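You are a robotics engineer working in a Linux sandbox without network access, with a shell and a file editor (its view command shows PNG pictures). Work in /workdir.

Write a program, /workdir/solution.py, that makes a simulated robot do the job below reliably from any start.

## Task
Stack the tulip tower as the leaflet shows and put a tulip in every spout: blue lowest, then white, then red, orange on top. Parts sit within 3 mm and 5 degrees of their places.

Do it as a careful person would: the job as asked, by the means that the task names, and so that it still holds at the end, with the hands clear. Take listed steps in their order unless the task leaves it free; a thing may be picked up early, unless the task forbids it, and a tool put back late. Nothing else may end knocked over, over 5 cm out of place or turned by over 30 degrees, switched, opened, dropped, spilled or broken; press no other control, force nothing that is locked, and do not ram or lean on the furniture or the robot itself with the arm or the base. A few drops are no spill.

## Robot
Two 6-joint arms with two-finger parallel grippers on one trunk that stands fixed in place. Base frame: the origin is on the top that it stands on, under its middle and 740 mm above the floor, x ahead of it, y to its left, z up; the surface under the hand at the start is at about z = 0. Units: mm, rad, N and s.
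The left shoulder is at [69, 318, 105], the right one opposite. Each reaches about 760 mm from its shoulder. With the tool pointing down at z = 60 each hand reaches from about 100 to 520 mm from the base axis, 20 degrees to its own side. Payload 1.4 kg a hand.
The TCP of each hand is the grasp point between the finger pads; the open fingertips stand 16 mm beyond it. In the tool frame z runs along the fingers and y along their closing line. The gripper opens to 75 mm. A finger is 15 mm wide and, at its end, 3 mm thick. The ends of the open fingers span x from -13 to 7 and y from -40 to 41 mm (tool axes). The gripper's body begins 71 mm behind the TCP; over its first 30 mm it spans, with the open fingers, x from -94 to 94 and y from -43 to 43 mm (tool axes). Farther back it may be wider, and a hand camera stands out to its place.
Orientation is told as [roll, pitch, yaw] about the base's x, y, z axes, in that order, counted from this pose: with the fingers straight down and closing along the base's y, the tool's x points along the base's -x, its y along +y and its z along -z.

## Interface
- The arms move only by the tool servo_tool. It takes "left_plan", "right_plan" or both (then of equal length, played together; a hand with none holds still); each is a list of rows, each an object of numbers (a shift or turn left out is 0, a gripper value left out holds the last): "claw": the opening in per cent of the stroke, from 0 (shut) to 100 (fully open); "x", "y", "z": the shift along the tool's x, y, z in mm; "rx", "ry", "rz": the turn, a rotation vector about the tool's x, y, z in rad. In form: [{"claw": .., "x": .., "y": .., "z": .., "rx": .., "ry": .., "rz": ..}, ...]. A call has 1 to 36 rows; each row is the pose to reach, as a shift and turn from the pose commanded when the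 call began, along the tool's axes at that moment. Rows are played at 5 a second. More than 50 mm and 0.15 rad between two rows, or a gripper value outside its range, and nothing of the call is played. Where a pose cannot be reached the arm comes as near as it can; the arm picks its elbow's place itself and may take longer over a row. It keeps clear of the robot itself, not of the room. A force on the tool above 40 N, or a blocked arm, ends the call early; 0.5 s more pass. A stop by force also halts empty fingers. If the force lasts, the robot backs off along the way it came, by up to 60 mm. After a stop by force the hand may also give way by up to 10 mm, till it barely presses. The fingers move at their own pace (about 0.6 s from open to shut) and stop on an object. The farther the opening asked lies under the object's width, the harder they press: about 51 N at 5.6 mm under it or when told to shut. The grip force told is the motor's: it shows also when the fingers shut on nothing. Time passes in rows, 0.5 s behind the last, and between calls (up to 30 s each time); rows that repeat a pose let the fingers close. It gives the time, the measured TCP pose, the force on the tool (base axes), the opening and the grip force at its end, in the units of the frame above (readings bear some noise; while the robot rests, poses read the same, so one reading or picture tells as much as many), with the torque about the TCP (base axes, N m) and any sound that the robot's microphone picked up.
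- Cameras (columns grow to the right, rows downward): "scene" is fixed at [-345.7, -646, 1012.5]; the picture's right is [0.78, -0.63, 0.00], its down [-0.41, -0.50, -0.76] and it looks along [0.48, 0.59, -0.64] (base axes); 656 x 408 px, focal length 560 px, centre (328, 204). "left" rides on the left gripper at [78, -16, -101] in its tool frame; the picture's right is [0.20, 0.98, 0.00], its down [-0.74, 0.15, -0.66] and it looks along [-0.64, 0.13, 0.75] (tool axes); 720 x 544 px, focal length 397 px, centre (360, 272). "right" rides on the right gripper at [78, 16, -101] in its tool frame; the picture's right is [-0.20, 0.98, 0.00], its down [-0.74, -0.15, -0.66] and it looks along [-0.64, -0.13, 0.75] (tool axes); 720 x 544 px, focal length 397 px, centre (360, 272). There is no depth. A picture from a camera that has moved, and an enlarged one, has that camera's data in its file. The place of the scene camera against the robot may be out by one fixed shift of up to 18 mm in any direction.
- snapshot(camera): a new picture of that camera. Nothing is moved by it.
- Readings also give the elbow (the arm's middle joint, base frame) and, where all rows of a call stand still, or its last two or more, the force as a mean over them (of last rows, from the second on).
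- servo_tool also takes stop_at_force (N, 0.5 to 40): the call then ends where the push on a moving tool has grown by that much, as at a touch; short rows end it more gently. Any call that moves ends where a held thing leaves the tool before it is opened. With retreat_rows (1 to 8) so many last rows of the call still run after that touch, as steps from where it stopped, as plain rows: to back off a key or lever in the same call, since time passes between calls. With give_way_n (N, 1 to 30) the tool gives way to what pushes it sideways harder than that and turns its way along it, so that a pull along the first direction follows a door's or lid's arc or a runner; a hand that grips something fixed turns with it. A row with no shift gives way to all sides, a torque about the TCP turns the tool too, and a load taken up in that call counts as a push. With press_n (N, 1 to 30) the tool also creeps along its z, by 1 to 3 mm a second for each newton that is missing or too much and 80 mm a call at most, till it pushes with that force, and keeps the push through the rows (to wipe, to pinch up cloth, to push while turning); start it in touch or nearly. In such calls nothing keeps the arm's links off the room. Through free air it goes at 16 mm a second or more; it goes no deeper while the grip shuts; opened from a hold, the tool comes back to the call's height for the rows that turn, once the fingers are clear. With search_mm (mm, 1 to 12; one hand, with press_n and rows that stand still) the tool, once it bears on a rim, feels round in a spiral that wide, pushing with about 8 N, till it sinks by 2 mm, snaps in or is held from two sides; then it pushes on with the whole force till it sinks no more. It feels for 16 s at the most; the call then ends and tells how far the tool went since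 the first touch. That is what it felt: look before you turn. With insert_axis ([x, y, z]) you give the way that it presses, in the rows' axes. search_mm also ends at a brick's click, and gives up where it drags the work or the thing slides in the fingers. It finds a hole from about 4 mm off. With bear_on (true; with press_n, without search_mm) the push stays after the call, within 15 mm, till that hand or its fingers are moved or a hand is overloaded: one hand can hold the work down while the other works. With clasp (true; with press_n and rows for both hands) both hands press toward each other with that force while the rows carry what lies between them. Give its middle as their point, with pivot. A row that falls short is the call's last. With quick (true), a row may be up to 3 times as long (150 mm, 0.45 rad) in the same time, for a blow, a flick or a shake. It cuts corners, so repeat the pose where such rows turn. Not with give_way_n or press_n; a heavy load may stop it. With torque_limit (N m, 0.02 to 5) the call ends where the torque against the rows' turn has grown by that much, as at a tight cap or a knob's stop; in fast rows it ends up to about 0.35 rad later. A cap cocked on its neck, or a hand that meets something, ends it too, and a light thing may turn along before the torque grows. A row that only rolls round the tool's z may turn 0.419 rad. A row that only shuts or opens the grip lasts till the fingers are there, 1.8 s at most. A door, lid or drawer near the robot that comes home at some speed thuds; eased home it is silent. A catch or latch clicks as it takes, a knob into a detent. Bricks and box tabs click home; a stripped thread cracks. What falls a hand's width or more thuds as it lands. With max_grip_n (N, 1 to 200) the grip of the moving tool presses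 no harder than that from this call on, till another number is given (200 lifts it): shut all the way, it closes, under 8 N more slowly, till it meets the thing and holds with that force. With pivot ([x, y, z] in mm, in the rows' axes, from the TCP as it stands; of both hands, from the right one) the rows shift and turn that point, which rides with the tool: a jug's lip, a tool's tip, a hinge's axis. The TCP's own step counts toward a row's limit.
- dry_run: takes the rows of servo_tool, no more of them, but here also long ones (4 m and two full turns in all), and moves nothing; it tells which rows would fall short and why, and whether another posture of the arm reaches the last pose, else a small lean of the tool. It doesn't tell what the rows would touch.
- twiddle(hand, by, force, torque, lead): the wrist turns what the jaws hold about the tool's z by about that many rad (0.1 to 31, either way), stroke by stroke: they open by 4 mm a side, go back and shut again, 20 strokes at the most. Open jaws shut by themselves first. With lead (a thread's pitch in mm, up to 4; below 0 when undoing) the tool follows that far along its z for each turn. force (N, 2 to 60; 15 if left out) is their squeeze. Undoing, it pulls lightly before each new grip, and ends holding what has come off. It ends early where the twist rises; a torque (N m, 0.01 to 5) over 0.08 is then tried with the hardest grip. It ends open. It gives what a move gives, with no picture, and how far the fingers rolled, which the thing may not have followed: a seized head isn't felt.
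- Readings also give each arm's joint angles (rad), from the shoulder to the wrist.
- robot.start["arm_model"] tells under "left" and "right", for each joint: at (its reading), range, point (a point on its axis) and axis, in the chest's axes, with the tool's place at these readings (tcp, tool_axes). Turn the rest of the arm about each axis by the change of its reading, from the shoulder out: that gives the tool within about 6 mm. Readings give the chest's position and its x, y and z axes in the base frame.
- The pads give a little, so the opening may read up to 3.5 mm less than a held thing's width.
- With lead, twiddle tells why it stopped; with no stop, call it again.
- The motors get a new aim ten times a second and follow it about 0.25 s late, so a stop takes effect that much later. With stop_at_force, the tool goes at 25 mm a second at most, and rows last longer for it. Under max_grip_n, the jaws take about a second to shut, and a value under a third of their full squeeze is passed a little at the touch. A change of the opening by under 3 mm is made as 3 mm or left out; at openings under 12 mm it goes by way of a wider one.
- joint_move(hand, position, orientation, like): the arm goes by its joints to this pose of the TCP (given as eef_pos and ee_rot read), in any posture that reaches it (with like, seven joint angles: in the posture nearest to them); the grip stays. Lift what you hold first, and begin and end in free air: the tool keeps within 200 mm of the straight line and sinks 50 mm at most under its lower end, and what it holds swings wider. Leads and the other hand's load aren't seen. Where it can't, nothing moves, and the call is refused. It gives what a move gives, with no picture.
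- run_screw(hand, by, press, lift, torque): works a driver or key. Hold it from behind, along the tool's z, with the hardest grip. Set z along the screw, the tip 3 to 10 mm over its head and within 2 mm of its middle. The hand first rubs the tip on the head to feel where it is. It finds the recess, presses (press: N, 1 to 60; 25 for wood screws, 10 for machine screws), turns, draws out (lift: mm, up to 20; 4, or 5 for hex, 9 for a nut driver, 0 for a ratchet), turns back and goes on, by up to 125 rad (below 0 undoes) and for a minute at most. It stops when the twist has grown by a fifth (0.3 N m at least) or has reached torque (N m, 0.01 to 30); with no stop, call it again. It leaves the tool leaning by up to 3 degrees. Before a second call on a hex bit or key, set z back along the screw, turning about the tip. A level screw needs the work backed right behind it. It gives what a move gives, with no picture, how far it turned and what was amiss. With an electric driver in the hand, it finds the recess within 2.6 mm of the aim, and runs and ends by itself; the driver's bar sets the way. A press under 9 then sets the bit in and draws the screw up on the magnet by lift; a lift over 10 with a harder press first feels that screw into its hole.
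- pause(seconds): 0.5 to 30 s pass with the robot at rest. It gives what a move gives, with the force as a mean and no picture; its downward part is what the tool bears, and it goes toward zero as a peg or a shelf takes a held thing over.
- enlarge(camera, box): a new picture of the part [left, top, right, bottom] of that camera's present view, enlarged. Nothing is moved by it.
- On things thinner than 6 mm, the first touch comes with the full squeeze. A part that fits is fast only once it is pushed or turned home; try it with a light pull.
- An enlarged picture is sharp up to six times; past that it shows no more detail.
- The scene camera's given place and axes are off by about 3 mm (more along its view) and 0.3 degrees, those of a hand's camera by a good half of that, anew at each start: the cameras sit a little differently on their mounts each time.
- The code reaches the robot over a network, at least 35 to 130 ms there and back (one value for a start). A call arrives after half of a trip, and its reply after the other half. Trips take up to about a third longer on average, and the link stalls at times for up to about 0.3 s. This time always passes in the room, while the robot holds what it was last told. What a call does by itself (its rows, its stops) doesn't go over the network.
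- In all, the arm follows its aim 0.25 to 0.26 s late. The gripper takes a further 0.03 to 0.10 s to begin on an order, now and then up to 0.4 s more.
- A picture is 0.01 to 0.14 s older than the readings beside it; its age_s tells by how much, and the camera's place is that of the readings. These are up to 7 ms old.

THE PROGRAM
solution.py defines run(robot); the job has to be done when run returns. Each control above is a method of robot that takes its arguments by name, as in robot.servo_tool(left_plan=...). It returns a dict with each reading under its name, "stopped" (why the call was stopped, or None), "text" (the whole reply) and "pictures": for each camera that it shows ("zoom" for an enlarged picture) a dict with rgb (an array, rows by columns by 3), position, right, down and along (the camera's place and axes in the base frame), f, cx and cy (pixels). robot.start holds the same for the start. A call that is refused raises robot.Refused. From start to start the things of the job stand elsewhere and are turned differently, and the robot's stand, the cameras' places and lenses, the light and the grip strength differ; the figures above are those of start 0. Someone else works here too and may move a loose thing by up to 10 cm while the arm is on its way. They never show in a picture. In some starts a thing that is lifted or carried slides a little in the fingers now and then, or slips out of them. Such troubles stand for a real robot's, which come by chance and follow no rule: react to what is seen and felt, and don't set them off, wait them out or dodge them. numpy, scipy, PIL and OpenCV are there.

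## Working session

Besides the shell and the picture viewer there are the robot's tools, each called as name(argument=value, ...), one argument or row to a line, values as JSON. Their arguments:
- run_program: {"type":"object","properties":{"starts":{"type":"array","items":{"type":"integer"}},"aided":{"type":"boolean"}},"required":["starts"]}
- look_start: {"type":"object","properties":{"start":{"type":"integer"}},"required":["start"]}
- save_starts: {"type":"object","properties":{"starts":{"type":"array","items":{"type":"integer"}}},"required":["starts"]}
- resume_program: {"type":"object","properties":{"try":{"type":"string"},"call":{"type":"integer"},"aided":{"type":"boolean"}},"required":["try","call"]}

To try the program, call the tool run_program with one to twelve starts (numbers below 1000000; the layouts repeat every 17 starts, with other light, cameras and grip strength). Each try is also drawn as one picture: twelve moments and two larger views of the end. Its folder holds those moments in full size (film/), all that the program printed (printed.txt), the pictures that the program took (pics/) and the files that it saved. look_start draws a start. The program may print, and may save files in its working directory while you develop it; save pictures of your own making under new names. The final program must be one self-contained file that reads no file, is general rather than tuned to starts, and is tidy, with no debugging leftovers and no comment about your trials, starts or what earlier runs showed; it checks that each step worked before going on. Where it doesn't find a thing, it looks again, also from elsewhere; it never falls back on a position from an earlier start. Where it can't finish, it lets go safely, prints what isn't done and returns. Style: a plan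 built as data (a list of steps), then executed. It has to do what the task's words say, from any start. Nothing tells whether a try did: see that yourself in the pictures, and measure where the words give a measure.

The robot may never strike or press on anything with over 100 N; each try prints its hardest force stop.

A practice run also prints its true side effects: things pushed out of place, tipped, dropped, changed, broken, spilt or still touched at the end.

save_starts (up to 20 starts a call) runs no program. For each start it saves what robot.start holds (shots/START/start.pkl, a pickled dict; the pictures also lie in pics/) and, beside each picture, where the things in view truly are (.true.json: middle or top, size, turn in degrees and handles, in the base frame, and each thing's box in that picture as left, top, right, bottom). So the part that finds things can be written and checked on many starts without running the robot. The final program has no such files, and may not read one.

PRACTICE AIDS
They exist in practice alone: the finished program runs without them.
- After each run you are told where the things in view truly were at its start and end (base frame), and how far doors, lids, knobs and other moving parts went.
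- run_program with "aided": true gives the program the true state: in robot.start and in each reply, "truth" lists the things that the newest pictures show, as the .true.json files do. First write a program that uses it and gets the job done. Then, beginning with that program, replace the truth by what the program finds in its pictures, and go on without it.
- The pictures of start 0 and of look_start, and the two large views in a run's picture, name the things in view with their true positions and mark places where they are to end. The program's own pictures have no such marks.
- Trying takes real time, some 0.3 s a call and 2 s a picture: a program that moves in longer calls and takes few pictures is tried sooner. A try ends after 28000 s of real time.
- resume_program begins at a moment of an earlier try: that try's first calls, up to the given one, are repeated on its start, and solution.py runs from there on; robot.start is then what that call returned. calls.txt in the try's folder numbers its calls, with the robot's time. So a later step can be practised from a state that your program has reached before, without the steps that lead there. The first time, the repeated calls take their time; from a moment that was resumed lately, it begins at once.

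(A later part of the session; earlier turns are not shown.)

run_program(
  starts=[303,304,305,306,307,308,309,310,311,312,313,314],
)

```text
start 303: the program ran to its end; ended at 1230 s after 664 calls; force stops 0; side effects: none; picture: runs/038_start303/film.png
truly, at the start (base frame, mm): large tower tier middle [167.0, -151.0, 29.0], turned 108.0 degrees; medium tower tier middle [445.0, -324.0, 29.0], turned 20.0 degrees; small tower tier middle [213.0, 192.0, 29.0], turned -63.0 degrees; tower spire middle [434.0, 17.0, 35.0], turned -91.0 degrees; blue wooden tulip middle [326.0, 163.0, 66.0], turned -79.0 degrees; blue wooden tulip middle [397.0, -446.0, 66.0], turned -103.0 degrees; blue wooden tulip middle [425.0, 136.0, 66.0], turned -79.0 degrees; blue wooden tulip middle [342.0, -480.0, 66.0], turned -103.0 degrees; white wooden tulip middle [380.0, 127.0, 66.0], turned -79.0 degrees; white wooden tulip middle [307.0, -425.0, 66.0], turned -103.0 degrees; white wooden tulip middle [461.0, 190.0, 66.0], turned -79.0 degrees; white wooden tulip middle [431.0, -501.0, 66.0], turned -103.0 degrees; red wooden tulip middle [416.0, 181.0, 66.0], turned -79.0 degrees; red wooden tulip middle [292.0, -469.0, 66.0], turned -103.0 degrees; red wooden tulip middle [470.0, 145.0, 66.0], turned -79.0 degrees; red wooden tulip middle [352.0, -436.0, 66.0], turned -103.0 degrees
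truly, at the end (base frame, mm): large tower tier middle [341.0, -149.0, 80.0], turned 90.0 degrees; medium tower tier middle [342.0, -149.0, 130.0], turned 0.0 degrees; small tower tier middle [342.0, -148.0, 180.0], turned -180.0 degrees; tower spire middle [343.0, -149.0, 236.0], turned -90.0 degrees; blue wooden tulip middle [398.0, -92.0, 117.0], turned -87.0 degrees; blue wooden tulip middle [398.0, -207.0, 117.0], turned -93.0 degrees; blue wooden tulip middle [284.0, -92.0, 117.0], turned -153.0 degrees; blue wooden tulip middle [284.0, -206.0, 117.0], turned -93.0 degrees; white wooden tulip middle [289.0, -95.0, 167.0], turned -100.0 degrees; white wooden tulip middle [394.0, -202.0, 167.0], turned -93.0 degrees; white wooden tulip middle [395.0, -96.0, 167.0], turned -140.0 degrees; white wooden tulip middle [289.0, -202.0, 167.0], turned -55.0 degrees; red wooden tulip middle [293.0, -100.0, 217.0], turned -135.0 degrees; red wooden tulip middle [392.0, -197.0, 217.0], turned -83.0 degrees; red wooden tulip middle [391.0, -99.0, 217.0], turned -111.0 degrees; red wooden tulip middle [293.0, -197.0, 217.0], turned -68.0 degrees
The tower is stacked, with a tulip in every spout.

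start 304: the program ran to its end; ended at 1431 s after 753 calls; force stops 0; side effects: none; picture: runs/038_start304/film.png
truly, at the start (base frame, mm): large tower tier middle [224.0, -104.0, 29.0], turned -26.0 degrees; medium tower tier middle [441.0, 396.0, 29.0], turned -141.0 degrees; small tower tier middle [203.0, 270.0, 29.0], turned 44.0 degrees; tower spire middle [219.0, 70.0, 35.0], turned 165.0 degrees; blue wooden tulip middle [171.0, 538.0, 66.0], turned -127.0 degrees; blue wooden tulip middle [423.0, 78.0, 66.0], turned -58.0 degrees; blue wooden tulip middle [217.0, 446.0, 66.0], turned -127.0 degrees; blue wooden tulip middle [409.0, 15.0, 66.0], turned -58.0 degrees; white wooden tulip middle [180.0, 474.0, 66.0], turned -127.0 degrees; white wooden tulip middle [345.0, 29.0, 66.0], turned -58.0 degrees; white wooden tulip middle [281.0, 455.0, 66.0], turned -127.0 degrees; white wooden tulip middle [486.0, 64.0, 66.0], turned -58.0 degrees; red wooden tulip middle [245.0, 483.0, 66.0], turned -127.0 degrees; red wooden tulip middle [366.0, -13.0, 66.0], turned -58.0 degrees; red wooden tulip middle [254.0, 418.0, 66.0], turned -127.0 degrees; red wooden tulip middle [384.0, 53.0, 66.0], turned -58.0 degrees
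truly, at the end (base frame, mm): large tower tier middle [341.0, 251.0, 80.0], turned 0.0 degrees; medium tower tier middle [341.0, 250.0, 130.0], turned -90.0 degrees; small tower tier middle [342.0, 250.0, 180.0], turned 0.0 degrees; tower spire middle [342.0, 250.0, 236.0], turned 180.0 degrees; blue wooden tulip middle [284.0, 307.0, 118.0], turned 156.0 degrees; blue wooden tulip middle [284.0, 193.0, 117.0], turned -27.0 degrees; blue wooden tulip middle [398.0, 307.0, 117.0], turned 177.0 degrees; blue wooden tulip middle [398.0, 194.0, 117.0], turned -83.0 degrees; white wooden tulip middle [394.0, 303.0, 167.0], turned 172.0 degrees; white wooden tulip middle [394.0, 197.0, 167.0], turned -8.0 degrees; white wooden tulip middle [288.0, 303.0, 167.0], turned -149.0 degrees; white wooden tulip middle [289.0, 197.0, 167.0], turned -18.0 degrees; red wooden tulip middle [293.0, 299.0, 217.0], turned -90.0 degrees; red wooden tulip middle [391.0, 201.0, 217.0], turned -42.0 degrees; red wooden tulip middle [391.0, 299.0, 217.0], turned -130.0 degrees; red wooden tulip middle [292.0, 201.0, 217.0], turned -34.0 degrees
Trying again, as the blue tulip can't be set down as it is held.
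The tower is stacked, with a tulip in every spout.

start 305: the simulator could not run this start; take another

start 306: the program ran to its end; ended at 1290 s after 693 calls; force stops 0; side effects: none; picture: runs/038_start306/film.png
truly, at the start (base frame, mm): large tower tier middle [140.0, 34.0, 29.0], turned -172.0 degrees; medium tower tier middle [432.0, 218.0, 29.0], turned -9.0 degrees; small tower tier middle [513.0, 347.0, 29.0], turned -11.0 degrees; tower spire middle [331.0, 260.0, 35.0], turned 34.0 degrees; blue wooden tulip middle [198.0, 406.0, 66.0], turned -60.0 degrees; blue wooden tulip middle [273.0, -85.0, 66.0], turned -77.0 degrees; blue wooden tulip middle [301.0, 412.0, 66.0], turned -60.0 degrees; blue wooden tulip middle [238.0, -140.0, 66.0], turned -77.0 degrees; white wooden tulip middle [261.0, 389.0, 66.0], turned -60.0 degrees; white wooden tulip middle [183.0, -105.0, 66.0], turned -77.0 degrees; white wooden tulip middle [318.0, 475.0, 66.0], turned -60.0 degrees; white wooden tulip middle [328.0, -119.0, 66.0], turned -77.0 degrees; red wooden tulip middle [278.0, 452.0, 66.0], turned -60.0 degrees; red wooden tulip middle [189.0, -151.0, 66.0], turned -77.0 degrees; red wooden tulip middle [341.0, 435.0, 66.0], turned -60.0 degrees; red wooden tulip middle [228.0, -95.0, 66.0], turned -77.0 degrees
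truly, at the end (base frame, mm): large tower tier middle [290.0, 150.0, 80.0], turned -90.0 degrees; medium tower tier middle [290.0, 151.0, 130.0], turned 1.0 degrees; small tower tier middle [290.0, 151.0, 180.0], turned 1.0 degrees; tower spire middle [289.0, 152.0, 236.0], turned 1.0 degrees; blue wooden tulip middle [347.0, 208.0, 117.0], turned -129.0 degrees; blue wooden tulip middle [233.0, 93.0, 118.0], turned -15.0 degrees; blue wooden tulip middle [233.0, 207.0, 117.0], turned -92.0 degrees; blue wooden tulip middle [347.0, 93.0, 117.0], turned -92.0 degrees; white wooden tulip middle [236.0, 202.0, 167.0], turned -82.0 degrees; white wooden tulip middle [344.0, 99.0, 167.0], turned -116.0 degrees; white wooden tulip middle [342.0, 204.0, 167.0], turned -72.0 degrees; white wooden tulip middle [238.0, 96.0, 167.0], turned 8.0 degrees; red wooden tulip middle [240.0, 199.0, 217.0], turned -109.0 degrees; red wooden tulip middle [242.0, 101.0, 217.0], turned -55.0 degrees; red wooden tulip middle [338.0, 201.0, 217.0], turned -96.0 degrees; red wooden tulip middle [340.0, 103.0, 217.0], turned -83.0 degrees
The tower is stacked, with a tulip in every spout.

start 307: the program ran to its end; ended at 1471 s after 750 calls; force stops 0; side effects: none; picture: runs/038_start307/film.png
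truly, at the start (base frame, mm): large tower tier middle [121.0, -124.0, 29.0], turned -125.0 degrees; medium tower tier middle [445.0, 128.0, 29.0], turned -6.0 degrees; small tower tier middle [199.0, 64.0, 29.0], turned -160.0 degrees; tower spire middle [474.0, -99.0, 35.0], turned 150.0 degrees; blue wooden tulip middle [325.0, 295.0, 66.0], turned -61.0 degrees; blue wooden tulip middle [264.0, -393.0, 66.0], turned -118.0 degrees; blue wooden tulip middle [428.0, 300.0, 66.0], turned -61.0 degrees; blue wooden tulip middle [202.0, -413.0, 66.0], turned -118.0 degrees; white wooden tulip middle [387.0, 278.0, 66.0], turned -61.0 degrees; white wooden tulip middle [182.0, -351.0, 66.0], turned -118.0 degrees; white wooden tulip middle [445.0, 363.0, 66.0], turned -61.0 degrees; white wooden tulip middle [283.0, -451.0, 66.0], turned -92.0 degrees; red wooden tulip middle [405.0, 340.0, 66.0], turned -61.0 degrees; red wooden tulip middle [468.0, 323.0, 66.0], turned -61.0 degrees; red wooden tulip middle [223.0, -372.0, 66.0], turned -118.0 degrees; orange wooden tulip middle [300.0, -412.0, 66.0], turned -118.0 degrees
truly, at the end (base frame, mm): large tower tier middle [340.0, -50.0, 80.0], turned -90.0 degrees; medium tower tier middle [340.0, -49.0, 130.0], turned -90.0 degrees; small tower tier middle [341.0, -50.0, 180.0], turned -180.0 degrees; tower spire middle [341.0, -50.0, 236.0], turned 90.0 degrees; blue wooden tulip middle [397.0, 7.0, 117.0], turned -63.0 degrees; blue wooden tulip middle [397.0, -107.0, 117.0], turned -93.0 degrees; blue wooden tulip middle [282.0, 7.0, 117.0], turned -145.0 degrees; blue wooden tulip middle [283.0, -107.0, 117.0], turned -55.0 degrees; white wooden tulip middle [394.0, -102.0, 167.0], turned -117.0 degrees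; white wooden tulip middle [393.0, 4.0, 167.0], turned -34.0 degrees; white wooden tulip middle [287.0, 3.0, 167.0], turned -145.0 degrees; white wooden tulip middle [288.0, -102.0, 167.0], turned -7.0 degrees; red wooden tulip middle [292.0, -1.0, 217.0], turned -124.0 degrees; red wooden tulip middle [293.0, -99.0, 217.0], turned -14.0 degrees; red wooden tulip middle [390.0, 0.0, 217.0], turned -96.0 degrees; red wooden tulip middle [391.0, -98.0, 217.0], turned -1.0 degrees
Trying again, as the small tier is not where it was.
The tower is stacked, with a tulip in every spout.

start 308: the program ran to its end; ended at 1438 s after 750 calls; force stops 0; side effects: none; picture: runs/038_start308/film.png
truly, at the start (base frame, mm): large tower tier middle [151.0, 444.0, 29.0], turned -150.0 degrees; medium tower tier middle [435.0, 570.0, 29.0], turned 47.0 degrees; small tower tier middle [438.0, 201.0, 29.0], turned -93.0 degrees; tower spire middle [383.0, -60.0, 35.0], turned -61.0 degrees; blue wooden tulip middle [183.0, 621.0, 66.0], turned -93.0 degrees; blue wooden tulip middle [263.0, 13.0, 66.0], turned -84.0 degrees; blue wooden tulip middle [273.0, 571.0, 66.0], turned -93.0 degrees; blue wooden tulip middle [222.0, -37.0, 66.0], turned -84.0 degrees; white wooden tulip middle [227.0, 573.0, 66.0], turned -93.0 degrees; white wooden tulip middle [171.0, 3.0, 66.0], turned -84.0 degrees; white wooden tulip middle [321.0, 615.0, 66.0], turned -93.0 degrees; white wooden tulip middle [313.0, -28.0, 66.0], turned -84.0 degrees; red wooden tulip middle [275.0, 617.0, 66.0], turned -93.0 degrees; red wooden tulip middle [171.0, -43.0, 66.0], turned -84.0 degrees; red wooden tulip middle [319.0, 569.0, 66.0], turned -93.0 degrees; red wooden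 tulip middle [217.0, 8.0, 66.0], turned -84.0 degrees
truly, at the end (base frame, mm): large tower tier middle [290.0, 300.0, 80.0], turned 91.0 degrees; medium tower tier middle [291.0, 300.0, 130.0], turned 1.0 degrees; small tower tier middle [291.0, 301.0, 180.0], turned -89.0 degrees; tower spire middle [291.0, 301.0, 236.0], turned 1.0 degrees; blue wooden tulip middle [346.0, 358.0, 117.0], turned -95.0 degrees; blue wooden tulip middle [234.0, 242.0, 118.0], turned -15.0 degrees; blue wooden tulip middle [231.0, 356.0, 117.0], turned -38.0 degrees; blue wooden tulip middle [349.0, 245.0, 117.0], turned -38.0 degrees; white wooden tulip middle [342.0, 355.0, 167.0], turned -129.0 degrees; white wooden tulip middle [345.0, 249.0, 167.0], turned -116.0 degrees; white wooden tulip middle [236.0, 352.0, 167.0], turned -116.0 degrees; white wooden tulip middle [239.0, 246.0, 167.0], turned -13.0 degrees; red wooden tulip middle [242.0, 350.0, 217.0], turned -49.0 degrees; red wooden tulip middle [341.0, 253.0, 217.0], turned -85.0 degrees; red wooden tulip middle [340.0, 351.0, 217.0], turned -95.0 degrees; red wooden tulip middle [243.0, 251.0, 217.0], turned -60.0 degrees
The tower is stacked, with a tulip in every spout.

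start 309: the program ran to its end; ended at 1236 s after 633 calls; force stops 0; side effects: none; picture: runs/038_start309/film.png
truly, at the start (base frame, mm): large tower tier middle [140.0, -95.0, 29.0], turned -122.0 degrees; medium tower tier middle [328.0, 232.0, 29.0], turned 179.0 degrees; small tower tier middle [136.0, 143.0, 29.0], turned 65.0 degrees; tower spire middle [502.0, 113.0, 35.0], turned -123.0 degrees; blue wooden tulip middle [280.0, 400.0, 66.0], turned -78.0 degrees; blue wooden tulip middle [368.0, -307.0, 66.0], turned -119.0 degrees; blue wooden tulip middle [379.0, 374.0, 66.0], turned -78.0 degrees; blue wooden tulip middle [305.0, -325.0, 66.0], turned -119.0 degrees; white wooden tulip middle [334.0, 365.0, 66.0], turned -78.0 degrees; white wooden tulip middle [287.0, -263.0, 66.0], turned -119.0 degrees; white wooden tulip middle [415.0, 429.0, 66.0], turned -78.0 degrees; white wooden tulip middle [386.0, -370.0, 66.0], turned -119.0 degrees; red wooden tulip middle [370.0, 420.0, 66.0], turned -78.0 degrees; red wooden tulip middle [261.0, -300.0, 66.0], turned -119.0 degrees; red wooden tulip middle [424.0, 384.0, 66.0], turned -78.0 degrees; red wooden tulip middle [328.0, -285.0, 66.0], turned -119.0 degrees
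truly, at the end (base frame, mm): large tower tier middle [341.0, 50.0, 80.0], turned -90.0 degrees; medium tower tier middle [342.0, 50.0, 130.0], turned 180.0 degrees; small tower tier middle [342.0, 49.0, 180.0], turned 90.0 degrees; tower spire middle [343.0, 49.0, 236.0], turned -91.0 degrees; blue wooden tulip middle [284.0, 107.0, 118.0], turned -137.0 degrees; blue wooden tulip middle [284.0, -7.0, 117.0], turned -27.0 degrees; blue wooden tulip middle [398.0, 107.0, 117.0], turned -87.0 degrees; blue wooden tulip middle [398.0, -7.0, 117.0], turned -93.0 degrees; white wooden tulip middle [289.0, 103.0, 167.0], turned -93.0 degrees; white wooden tulip middle [395.0, -3.0, 167.0], turned -40.0 degrees; white wooden tulip middle [395.0, 103.0, 167.0], turned -74.0 degrees; white wooden tulip middle [289.0, -3.0, 167.0], turned 2.0 degrees; red wooden tulip middle [293.0, 98.0, 217.0], turned -137.0 degrees; red wooden tulip middle [293.0, 0.0, 217.0], turned -63.0 degrees; red wooden tulip middle [391.0, 99.0, 217.0], turned -173.0 degrees; red wooden tulip middle [392.0, 0.0, 217.0], turned -73.0 degrees
The tower is stacked, with a tulip in every spout.

start 310: the simulator could not run this start; take another

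start 311: the program ran to its end; ended at 1341 s after 683 calls; force stops 0; side effects: none; picture: runs/038_start311/film.png
truly, at the start (base frame, mm): large tower tier middle [315.0, -26.0, 29.0], turned -138.0 degrees; medium tower tier middle [476.0, 486.0, 29.0], turned -156.0 degrees; small tower tier middle [464.0, 295.0, 29.0], turned -167.0 degrees; tower spire middle [219.0, 138.0, 35.0], turned 41.0 degrees; blue wooden tulip middle [176.0, 444.0, 66.0], turned -75.0 degrees; blue wooden tulip middle [414.0, -163.0, 66.0], turned -80.0 degrees; blue wooden tulip middle [277.0, 424.0, 66.0], turned -75.0 degrees; blue wooden tulip middle [377.0, -216.0, 66.0], turned -80.0 degrees; white wooden tulip middle [232.0, 412.0, 66.0], turned -75.0 degrees; white wooden tulip middle [323.0, -179.0, 66.0], turned -80.0 degrees; white wooden tulip middle [309.0, 480.0, 66.0], turned -75.0 degrees; white wooden tulip middle [467.0, -200.0, 66.0], turned -80.0 degrees; red wooden tulip middle [265.0, 468.0, 66.0], turned -75.0 degrees; red wooden tulip middle [327.0, -225.0, 66.0], turned -80.0 degrees; red wooden tulip middle [321.0, 436.0, 66.0], turned -75.0 degrees; red wooden tulip middle [369.0, -171.0, 66.0], turned -80.0 degrees
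truly, at the end (base frame, mm): large tower tier middle [341.0, 150.0, 80.0], turned -90.0 degrees; medium tower tier middle [342.0, 151.0, 130.0], turned 180.0 degrees; small tower tier middle [342.0, 150.0, 180.0], turned 180.0 degrees; tower spire middle [342.0, 149.0, 236.0], turned 90.0 degrees; blue wooden tulip middle [284.0, 208.0, 117.0], turned -94.0 degrees; blue wooden tulip middle [284.0, 93.0, 117.0], turned -27.0 degrees; blue wooden tulip middle [398.0, 207.0, 117.0], turned -97.0 degrees; blue wooden tulip middle [398.0, 93.0, 117.0], turned -84.0 degrees; white wooden tulip middle [288.0, 204.0, 167.0], turned -146.0 degrees; white wooden tulip middle [394.0, 97.0, 167.0], turned -7.0 degrees; white wooden tulip middle [395.0, 204.0, 167.0], turned -88.0 degrees; white wooden tulip middle [289.0, 97.0, 167.0], turned -27.0 degrees; red wooden tulip middle [293.0, 199.0, 217.0], turned -117.0 degrees; red wooden tulip middle [391.0, 101.0, 217.0], turned -34.0 degrees; red wooden tulip middle [392.0, 199.0, 217.0], turned -97.0 degrees; red wooden tulip middle [293.0, 102.0, 217.0], turned -35.0 degrees
The tower is stacked, with a tulip in every spout.

start 312: the program ran to its end; ended at 1231 s after 663 calls; force stops 0; side effects: none; picture: runs/038_start312/film.png
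truly, at the start (base frame, mm): large tower tier middle [172.0, 170.0, 29.0], turned -77.0 degrees; medium tower tier middle [445.0, 408.0, 29.0], turned -77.0 degrees; small tower tier middle [386.0, 622.0, 29.0], turned -52.0 degrees; tower spire middle [219.0, 18.0, 35.0], turned -69.0 degrees; blue wooden tulip middle [161.0, 449.0, 66.0], turned -76.0 degrees; blue wooden tulip middle [426.0, -148.0, 66.0], turned -88.0 degrees; blue wooden tulip middle [262.0, 426.0, 66.0], turned -76.0 degrees; blue wooden tulip middle [382.0, -196.0, 66.0], turned -88.0 degrees; white wooden tulip middle [217.0, 415.0, 66.0], turned -76.0 degrees; white wooden tulip middle [334.0, -152.0, 66.0], turned -88.0 degrees; white wooden tulip middle [295.0, 482.0, 66.0], turned -76.0 degrees; white wooden tulip middle [474.0, -192.0, 66.0], turned -88.0 degrees; red wooden tulip middle [251.0, 471.0, 66.0], turned -76.0 degrees; red wooden tulip middle [331.0, -198.0, 66.0], turned -88.0 degrees; red wooden tulip middle [306.0, 437.0, 66.0], turned -76.0 degrees; red wooden tulip middle [380.0, -150.0, 66.0], turned -88.0 degrees
truly, at the end (base frame, mm): large tower tier middle [341.0, 150.0, 80.0], turned -90.0 degrees; medium tower tier middle [342.0, 150.0, 130.0], turned -90.0 degrees; small tower tier middle [342.0, 150.0, 180.0], turned -88.0 degrees; tower spire middle [342.0, 150.0, 236.0], turned 2.0 degrees; blue wooden tulip middle [284.0, 207.0, 117.0], turned -93.0 degrees; blue wooden tulip middle [284.0, 93.0, 117.0], turned -27.0 degrees; blue wooden tulip middle [398.0, 207.0, 117.0], turned -97.0 degrees; blue wooden tulip middle [397.0, 93.0, 117.0], turned -93.0 degrees; white wooden tulip middle [395.0, 203.0, 167.0], turned -141.0 degrees; white wooden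 tulip middle [289.0, 97.0, 167.0], turned -27.0 degrees; white wooden tulip middle [288.0, 203.0, 167.0], turned -146.0 degrees; white wooden tulip middle [395.0, 97.0, 167.0], turned -117.0 degrees; red wooden tulip middle [291.0, 197.0, 217.0], turned -115.0 degrees; red wooden tulip middle [392.0, 102.0, 217.0], turned -49.0 degrees; red wooden tulip middle [390.0, 201.0, 217.0], turned -95.0 degrees; red wooden tulip middle [294.0, 100.0, 217.0], turned -50.0 degrees
The tower is stacked, with a tulip in every spout.

start 313: the program ran to its end; ended at 583 s after 250 calls; force stops 0; side effects: none; picture: runs/038_start313/film.png
truly, at the start (base frame, mm): large tower tier middle [193.0, 143.0, 29.0], turned -20.0 degrees; medium tower tier middle [229.0, 457.0, 29.0], turned 39.0 degrees; small tower tier middle [114.0, 457.0, 31.0], turned -137.0 degrees; tower spire middle [122.0, -141.0, 35.0], turned -133.0 degrees; blue wooden tulip middle [129.0, 626.0, 66.0], turned -97.0 degrees; blue wooden tulip middle [306.0, 10.0, 66.0], turned -91.0 degrees; blue wooden tulip middle [214.0, 569.0, 66.0], turned -97.0 degrees; blue wooden tulip middle [259.0, -35.0, 66.0], turned -91.0 degrees; white wooden tulip middle [169.0, 575.0, 66.0], turned -97.0 degrees; white wooden tulip middle [214.0, 12.0, 66.0], turned -91.0 degrees; white wooden tulip middle [266.0, 609.0, 66.0], turned -97.0 degrees; white wooden tulip middle [351.0, -36.0, 66.0], turned -91.0 degrees; red wooden tulip middle [220.0, 615.0, 66.0], turned -97.0 degrees; red wooden tulip middle [208.0, -34.0, 66.0], turned -91.0 degrees; red wooden tulip middle [260.0, 563.0, 66.0], turned -97.0 degrees; red wooden tulip middle [260.0, 11.0, 66.0], turned -91.0 degrees
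truly, at the end (base frame, mm): large tower tier middle [240.0, 299.0, 80.0], turned 0.0 degrees; medium tower tier middle [239.0, 299.0, 130.0], turned 0.0 degrees; small tower tier middle [114.0, 457.0, 31.0], turned -137.0 degrees; tower spire middle [122.0, -141.0, 35.0], turned -133.0 degrees; blue wooden tulip middle [129.0, 626.0, 66.0], turned -97.0 degrees; blue wooden tulip middle [306.0, 10.0, 66.0], turned -91.0 degrees; blue wooden tulip middle [214.0, 569.0, 66.0], turned -97.0 degrees; blue wooden tulip middle [259.0, -35.0, 66.0], turned -91.0 degrees; white wooden tulip middle [169.0, 575.0, 66.0], turned -97.0 degrees; white wooden tulip middle [214.0, 12.0, 66.0], turned -91.0 degrees; white wooden tulip middle [266.0, 609.0, 66.0], turned -97.0 degrees; white wooden tulip middle [351.0, -36.0, 66.0], turned -91.0 degrees; red wooden tulip middle [220.0, 615.0, 66.0], turned -97.0 degrees; red wooden tulip middle [208.0, -34.0, 66.0], turned -91.0 degrees; red wooden tulip middle [260.0, 563.0, 66.0], turned -97.0 degrees; red wooden tulip middle [260.0, 11.0, 66.0], turned -91.0 degrees
Trying again, as the left arm stopped: it fell short.
Trying again, as the left arm stopped: it fell short.
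Trying again, as the left arm stopped: it fell short.
Trying again, as the left arm stopped: it fell short.
Trying again, as the left arm stopped: it fell short.
Trying again, as the left arm stopped: it fell short.
Trying again, as the left arm stopped: it fell short.
Trying again, as the left arm stopped: it fell short.
Trying again, as the left arm stopped: it fell short.
Trying again, as the left arm stopped: it fell short.
Not done: small tier in every top of the medium tier.
Not done: spire in every top of the small tier.
Not done: blue tulip in every spout of the large tier.
Not done: white tulip in every spout of the medium tier.
Not done: red tulip in every spout of the small tier.
Not done: orange tulip in every spout of the spire.

start 314: the program ran to its end; ended at 1741 s after 783 calls; force stops 0; side effects: none; picture: runs/038_start314/film.png
truly, at the start (base frame, mm): large tower tier middle [414.0, 108.0, 29.0], turned 171.0 degrees; medium tower tier middle [441.0, 420.0, 29.0], turned -82.0 degrees; small tower tier middle [198.0, 298.0, 29.0], turned 164.0 degrees; tower spire middle [172.0, 197.0, 35.0], turned -1.0 degrees; blue wooden tulip middle [175.0, 540.0, 66.0], turned -109.0 degrees; blue wooden tulip middle [256.0, 45.0, 66.0], turned -79.0 degrees; blue wooden tulip middle [247.0, 467.0, 66.0], turned -109.0 degrees; blue wooden tulip middle [220.0, -9.0, 66.0], turned -79.0 degrees; white wooden tulip middle [203.0, 482.0, 66.0], turned -109.0 degrees; white wooden tulip middle [165.0, 27.0, 66.0], turned -79.0 degrees; white wooden tulip middle [305.0, 496.0, 66.0], turned -109.0 degrees; white wooden tulip middle [310.0, 9.0, 66.0], turned -79.0 degrees; red wooden tulip middle [262.0, 510.0, 66.0],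 turned -109.0 degrees; red wooden tulip middle [170.0, -19.0, 66.0], turned -79.0 degrees; red wooden tulip middle [291.0, 452.0, 66.0], turned -109.0 degrees; red wooden tulip middle [211.0, 36.0, 66.0], turned -79.0 degrees
truly, at the end (base frame, mm): large tower tier middle [340.0, 250.0, 80.0], turned 178.0 degrees; medium tower tier middle [344.0, 250.0, 134.0], turned -95.0 degrees; small tower tier middle [354.0, 248.0, 183.0], turned 85.0 degrees; tower spire middle [365.0, 247.0, 238.0], turned -5.0 degrees; blue wooden tulip middle [286.0, 309.0, 118.0], turned -65.0 degrees; blue wooden tulip middle [400.0, 305.0, 117.0], turned -37.0 degrees; blue wooden tulip middle [281.0, 195.0, 117.0], turned -177.0 degrees; blue wooden tulip middle [395.0, 190.0, 117.0], turned -155.0 degrees; white wooden tulip middle [430.0, 302.0, 162.0], turned -134.0 degrees; white wooden tulip middle [399.0, 192.0, 160.0], turned -125.0 degrees; white wooden tulip middle [304.0, 306.0, 181.0], turned -172.0 degrees; white wooden tulip middle [295.0, 200.0, 181.0], turned -31.0 degrees; red wooden tulip middle [442.0, 371.0, 67.0], turned -144.0 degrees; red wooden tulip middle [170.0, -18.0, 66.0], turned -79.0 degrees; red wooden tulip middle [253.0, 46.0, 66.0], turned 152.0 degrees; red wooden tulip middle [211.0, 37.0, 66.0], turned -79.0 degrees
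Trying again, as the small tier is not where it was.
Trying again, as the small tier is not where it was.
Trying again, as the small tier is not where it was.
Trying again, as the small tier is not where it was.
Trying again, as the small tier is not where it was.
Trying again, as the small tier is not where it was.
Trying again, as the small tier is not where it was.
Trying again, as the red tulip doesn't show in the hand.
Trying again, as the small tier is not where it was.
Trying again, as the red tulip doesn't show in the hand.
Trying again, as the holder is not where it was.
Trying again, as no clear way for the left arm.
Trying again, as no clear way for the left arm.
Not done: red tulip in every spout of the small tier.
Not done: orange tulip in every spout of the spire.
```

```bash
cd /workdir/runs; sed -n 165,250p 038_start313/calls.txt | cut -c1-200; ls 038_start313 038_start313/film; cat ../dev/p6_arm.py | sed -n 1,30p; sed -n 120,244p ../dev/p6_arm.py
```

```text
165 405.9 s servo_tool
166 409.4 s dry_run
167 415.1 s servo_tool
168 416.9 s servo_tool
169 417.1 s dry_run
170 418.7 s servo_tool
171 418.9 s snapshot
172 422.1 s servo_tool
173 422.3 s snapshot
174 425.4 s servo_tool
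175 426.2 s joint_move
176 427.4 s pause
177 431.9 s servo_tool
178 435.0 s dry_run
179 438.5 s servo_tool
180 438.7 s dry_run
181 440.4 s servo_tool
182 440.5 s snapshot
183 444.0 s servo_tool
184 444.1 s snapshot
185 447.2 s servo_tool
186 448.1 s joint_move
187 449.2 s pause
188 453.7 s servo_tool
189 459.4 s dry_run
190 461.0 s servo_tool
191 461.1 s snapshot
192 464.6 s servo_tool
193 464.8 s snapshot
194 467.6 s servo_tool
195 468.4 s joint_move
196 469.6 s pause
197 474.0 s servo_tool
198 478.6 s dry_run
199 482.1 s servo_tool
200 482.3 s dry_run
201 483.9 s servo_tool
202 484.1 s snapshot
203 487.3 s servo_tool
204 487.5 s snapshot
205 490.3 s servo_tool
206 491.1 s joint_move
207 492.3 s pause
208 496.7 s servo_tool
209 499.4 s dry_run
210 503.5 s servo_tool
211 503.6 s dry_run
212 505.3 s servo_tool
213 505.4 s snapshot
214 508.6 s servo_tool
215 508.7 s snapshot
216 511.5 s servo_tool
217 512.4 s joint_move
218 513.5 s pause
219 518.0 s servo_tool
220 520.1 s dry_run
221 525.4 s servo_tool
222 525.5 s dry_run
223 527.2 s servo_tool
224 527.3 s snapshot
225 530.5 s servo_tool
226 530.6 s snapshot
227 533.2 s servo_tool
228 534.1 s joint_move
229 535.3 s pause
230 539.8 s servo_tool
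231 543.9 s dry_run
232 545.6 s servo_tool
233 545.8 s snapshot
234 549.0 s servo_tool
235 549.1 s snapshot
236 551.8 s servo_tool
237 552.6 s joint_move
238 553.8 s pause
239 558.2 s servo_tool
240 562.2 s dry_run
241 563.9 s servo_tool
242 564.0 s snapshot
243 567.1 s servo_tool
244 567.3 s snapshot
245 569.9 s servo_tool
246 570.8 s joint_move
247 571.9 s pause
248 576.4 s servo_tool
249 576.7 s dry_run
250 582.6 s servo_tool
038_start313:
calls.txt
film
film.png
pics
printed.txt
solution.py

038_start313/film:
00_0s.png
01_17s.png
02_40s.png
03_73s.png
04_112s.png
05_153s.png
06_189s.png
07_241s.png
08_303s.png
09_380s.png
10_474s.png
11_583s.png


# ---------------------------------------------------------------- an arm: where it truly is, and how to move it

class Trouble(Exception):
    """Something is not as the step expects it."""


USUAL_ANGLES = np.array([0, 0.3, -0.3, 0.7, 0, 0])
SAFE_ANGLES = np.array([(-2, -2, -1.15, -2, -1.35, -3), (2, 2, 2, 2, 1.35, 3)])
FRICTION_LEAD = np.array([6, 13, 14, 14, 12, 10]) / 1000
JERK = 0.002
STIFFNESS = np.array([80, 80, 80, 13, 10, 10]) * 1000.0
GRIP_FORCE = 45
SURPRISE = 25
JOINT_SETS = np.array(list(itertools.product((0, 1), repeat=6)))[1:]
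ERROR_SIZES = np.r_[[3 * DEG] * 6, [0.008] * 6, [0.006] * 6, [0.0015] * 6,
                    13, 13, 5, [0.3 * DEG] * 3, [2.5] * 3, [0.2 * DEG] * 3, [1.2] * 3, [0.25 * DEG] * 3]
OFFSETS, GAINS, BOWS, BACKLASH, STAND, WRIST_FIT, LOCAL = (slice(k, k + 6) for k in range(0, 42, 6))


def step_pose(step):
    return frame(step[..., :3], rot(step[..., 3:]))


def pose_step(pose):
    return np.concatenate([pose[..., :3, 3], rotvec(pose[..., :3, :3])], -1)


class Arm:
        back = inv(self.links[6])
        return [Body(back @ pose, shape=shape, parent=self.tool) for shape, pose in self.shapes()]

    @property
    def spare(self):
        """The extra room that the doubt about its place calls for."""
        return min(2 * np.sqrt(np.linalg.eigvalsh(self.tool.doubt[:3, :3])[-1]), 25)

    def take_command(self):
        """Makes the commanded pose known, by a joint move to where the hand is."""
        pose = link_frames(self.side, self.motors)[0, 6]
        self.aim, self.way, self.sag = self.motors, np.zeros(6), np.zeros(6)
        like = np.insert(self.motors * joint_signs(self.side) + JOINT_ZERO, 2, 0)
        turn = Rotation.from_matrix(pose[:3, :3] @ TOOL_DOWN).as_euler("xyz")
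        with contextlib.suppress(self.robot.Refused):
            self.robot.joint_move(hand=self.name, position=pose[:3, 3].tolist(), orientation=turn.tolist(),
                                  like=like.tolist())
        self.read(self.robot.pause(seconds=0.5))

    def rows(self, aims):
        """The rows of a call for commanded motor angles; their turns go on counting past half a turn."""
        poses = link_frames(self.side, np.r_[[self.aim], aims])[:, 6]
        steps = pose_step(inv(poses[0]) @ poses[1:])
        for before, turn in zip(steps[:, 3:], steps[1:, 3:]):
            turn[:] = min(turn, turn - 2 * np.pi * unit(turn), key=lambda option: norm(option - before))
        return [dict(zip(("x", "y", "z", "rx", "ry", "rz"), row)) for row in steps.tolist()]

    def allows(self, path):
        """Whether the robot's own controller would let the arm go along a path."""
        aims = self.motors_for(path[np.unique(np.linspace(0, len(path) - 1, 30).astype(int))])
        try:
            verdict = self.robot.dry_run(**{self.name + "_plan": self.rows(aims)})
        except self.robot.Refused:
            return False
        return self.name + " hand would fall short" not in verdict

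    def play(self, aims, opening=None, **options):
        """Plays rows of commanded motor angles, with more put between those that lie too far apart."""
        ends = np.r_[[self.aim], aims]
        poses = link_frames(self.side, ends)[:, 6]
        steps = pose_step(inv(poses[:-1]) @ poses[1:])
        counts = np.maximum(norm(steps[:, :3]) / 46, norm(steps[:, 3:]) / 0.135).astype(int) + 2
        aims = np.concatenate([np.linspace(*pair)[1:] for pair in zip(ends, ends[1:], counts)])
        while len(aims):
            rows = self.rows(aims[:36])
            rows = list(itertools.takewhile(lambda row: norm([row["rx"], row["ry"], row["rz"]]) < 2.4, rows))
            if opening is not None:
                rows = [dict(row, claw=float(np.clip(opening / OPEN_GAP * 100, 0, 100))) for row in rows]
            try:
                reply = self.robot.servo_tool(**{self.name + "_plan": rows}, **options)
            except self.robot.Refused as refusal:
                self.take_command()
                raise Trouble(f"the {self.name} arm refused: {refusal}") from None
            self.aim, aims = aims[len(rows) - 1], aims[len(rows):]
            self.read(reply)
            if reply["stopped"] or "out of reach" in reply["text"] or abs(self.motors - self.aim).max() > 0.08:
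                self.take_command()
                raise Trouble(f"the {self.name} arm stopped: {reply['stopped'] or 'it fell short'}")

    def jaws(self, opening):
        if abs(opening - self.gap) > 3:
            self.play(np.array([self.aim] * 2), opening, max_grip_n=GRIP_FORCE)

    def burden(self, path):
        """How far the load's weight holds each motor back, for rows of angles."""
        if not self.load:
            return 0
        tries = path[:, None] + 1e-3 * np.eye(7, 6)
        centre = np.r_[place(self.load.local, self.load.shape.middle), 1]
        heights = (self.frames(tries.reshape(-1, 6))[:, 6, 2] @ centre).reshape(-1, 7)
        return (heights[:, :6] - heights[:, 6:]) / 1e-3 * self.load.kind.weight / STIFFNESS

    def drive(self, path, opening=None, extra=0.0, free=True):
        """Goes through rows of angles with each moving motor ahead by its friction, and ends without that lead."""
        path = np.where(abs(path - self.angles).max(0) > 0.0015, path, self.angles)
        motors, ways, reached, way = [], [], self.angles, np.zeros(6)
        for angles in path:
            going = abs(angles - reached) > 0.001
            way, reached = np.where(going, np.sign(angles - reached), way), np.where(going, angles, reached)
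            self.way = np.where(going, way, self.way)
            motors.append(self.motors_for(reached, self.way))
            ways.append(way)
        aims = [self.motors + 0.6 * ways[0] * self.slack] + list(motors + np.array(ways) * (self.slack + extra))
        far = abs(motors[-1] - self.motors).max() > 0.15
        aims = np.array(aims + aims[-1:] * 2 + motors[-1:])
        self.play(aims + self.sag + self.burden(aims), opening)
        if free:
            short = np.clip(motors[-1] - self.motors, -0.015, 0.015) + way * extra
            self.sag = self.sag + (0.35 if far else 0.15) * short
            self.slack = np.clip(self.slack + 0.1 * short * way, 0.4 * FRICTION_LEAD, 2 * FRICTION_LEAD)

    def settle(self, pose, point, tolerance, axis=np.zeros(3)):
        """Trims the tool toward a pose with the few joints that help most, as the joints move by jerks.

        What counts is the error at a point, and less so along an axis if one is given.
        """
        weights = np.zeros((6, 6))
        weights[:3] = (np.eye(3) - 0.6 * np.outer(axis, axis)) @ self.tool.lever(point[None])[0]
        weights[3:, 3:] = 40 * np.eye(3)
        owed = np.zeros(6)
        for _ in range(8):
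            error = weights @ offset(self.tool.pose, pose, self.tool.anchor)
            if norm(error) < tolerance:
                break
            effects = weights @ self.effects[:, OFFSETS] * JOINT_SETS[:, None]
            changes = np.linalg.pinv(effects) @ error
            left = norm(error - (effects @ changes[..., None])[..., 0]) ** 2
            costs = left + np.sum((JERK * effects) ** 2, (1, 2)) + np.sum((15 * changes) ** 2, 1)
            change, before = changes[costs.argmin()], self.angles
            self.drive((before + change)[None], extra=np.maximum(owed * np.sign(change), 0))
            owed = np.where(abs(self.angles - before) < 0.5 * abs(change), owed + 0.002 * np.sign(change), 0)
        return norm(weights @ offset(self.tool.pose, pose, self.tool.anchor))

    def line(self, start, end, step):
        change = offset(start, end, start[:3, 3])
        count = int(max(norm(change[:3]), 250 * norm(change[3:])) / step) + 1
        return self.solve(np.array([blend(start, end, (k + 1) / count) for k in range(count)]))

    def glide(self, pose, step=5.0, free=True, least=1.0):
        """Moves the tool straight to a pose, or a least share of the way, step mm a row; free if it touches nothing."""
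        path = self.line(self.tool.pose, pose, step)
        within = np.cumprod(~np.isnan(path[:, 0])).astype(bool)
        if within.mean() < least:
            raise Trouble(f"the {self.name} arm can't reach")
        self.drive(path[within], free=free)
```

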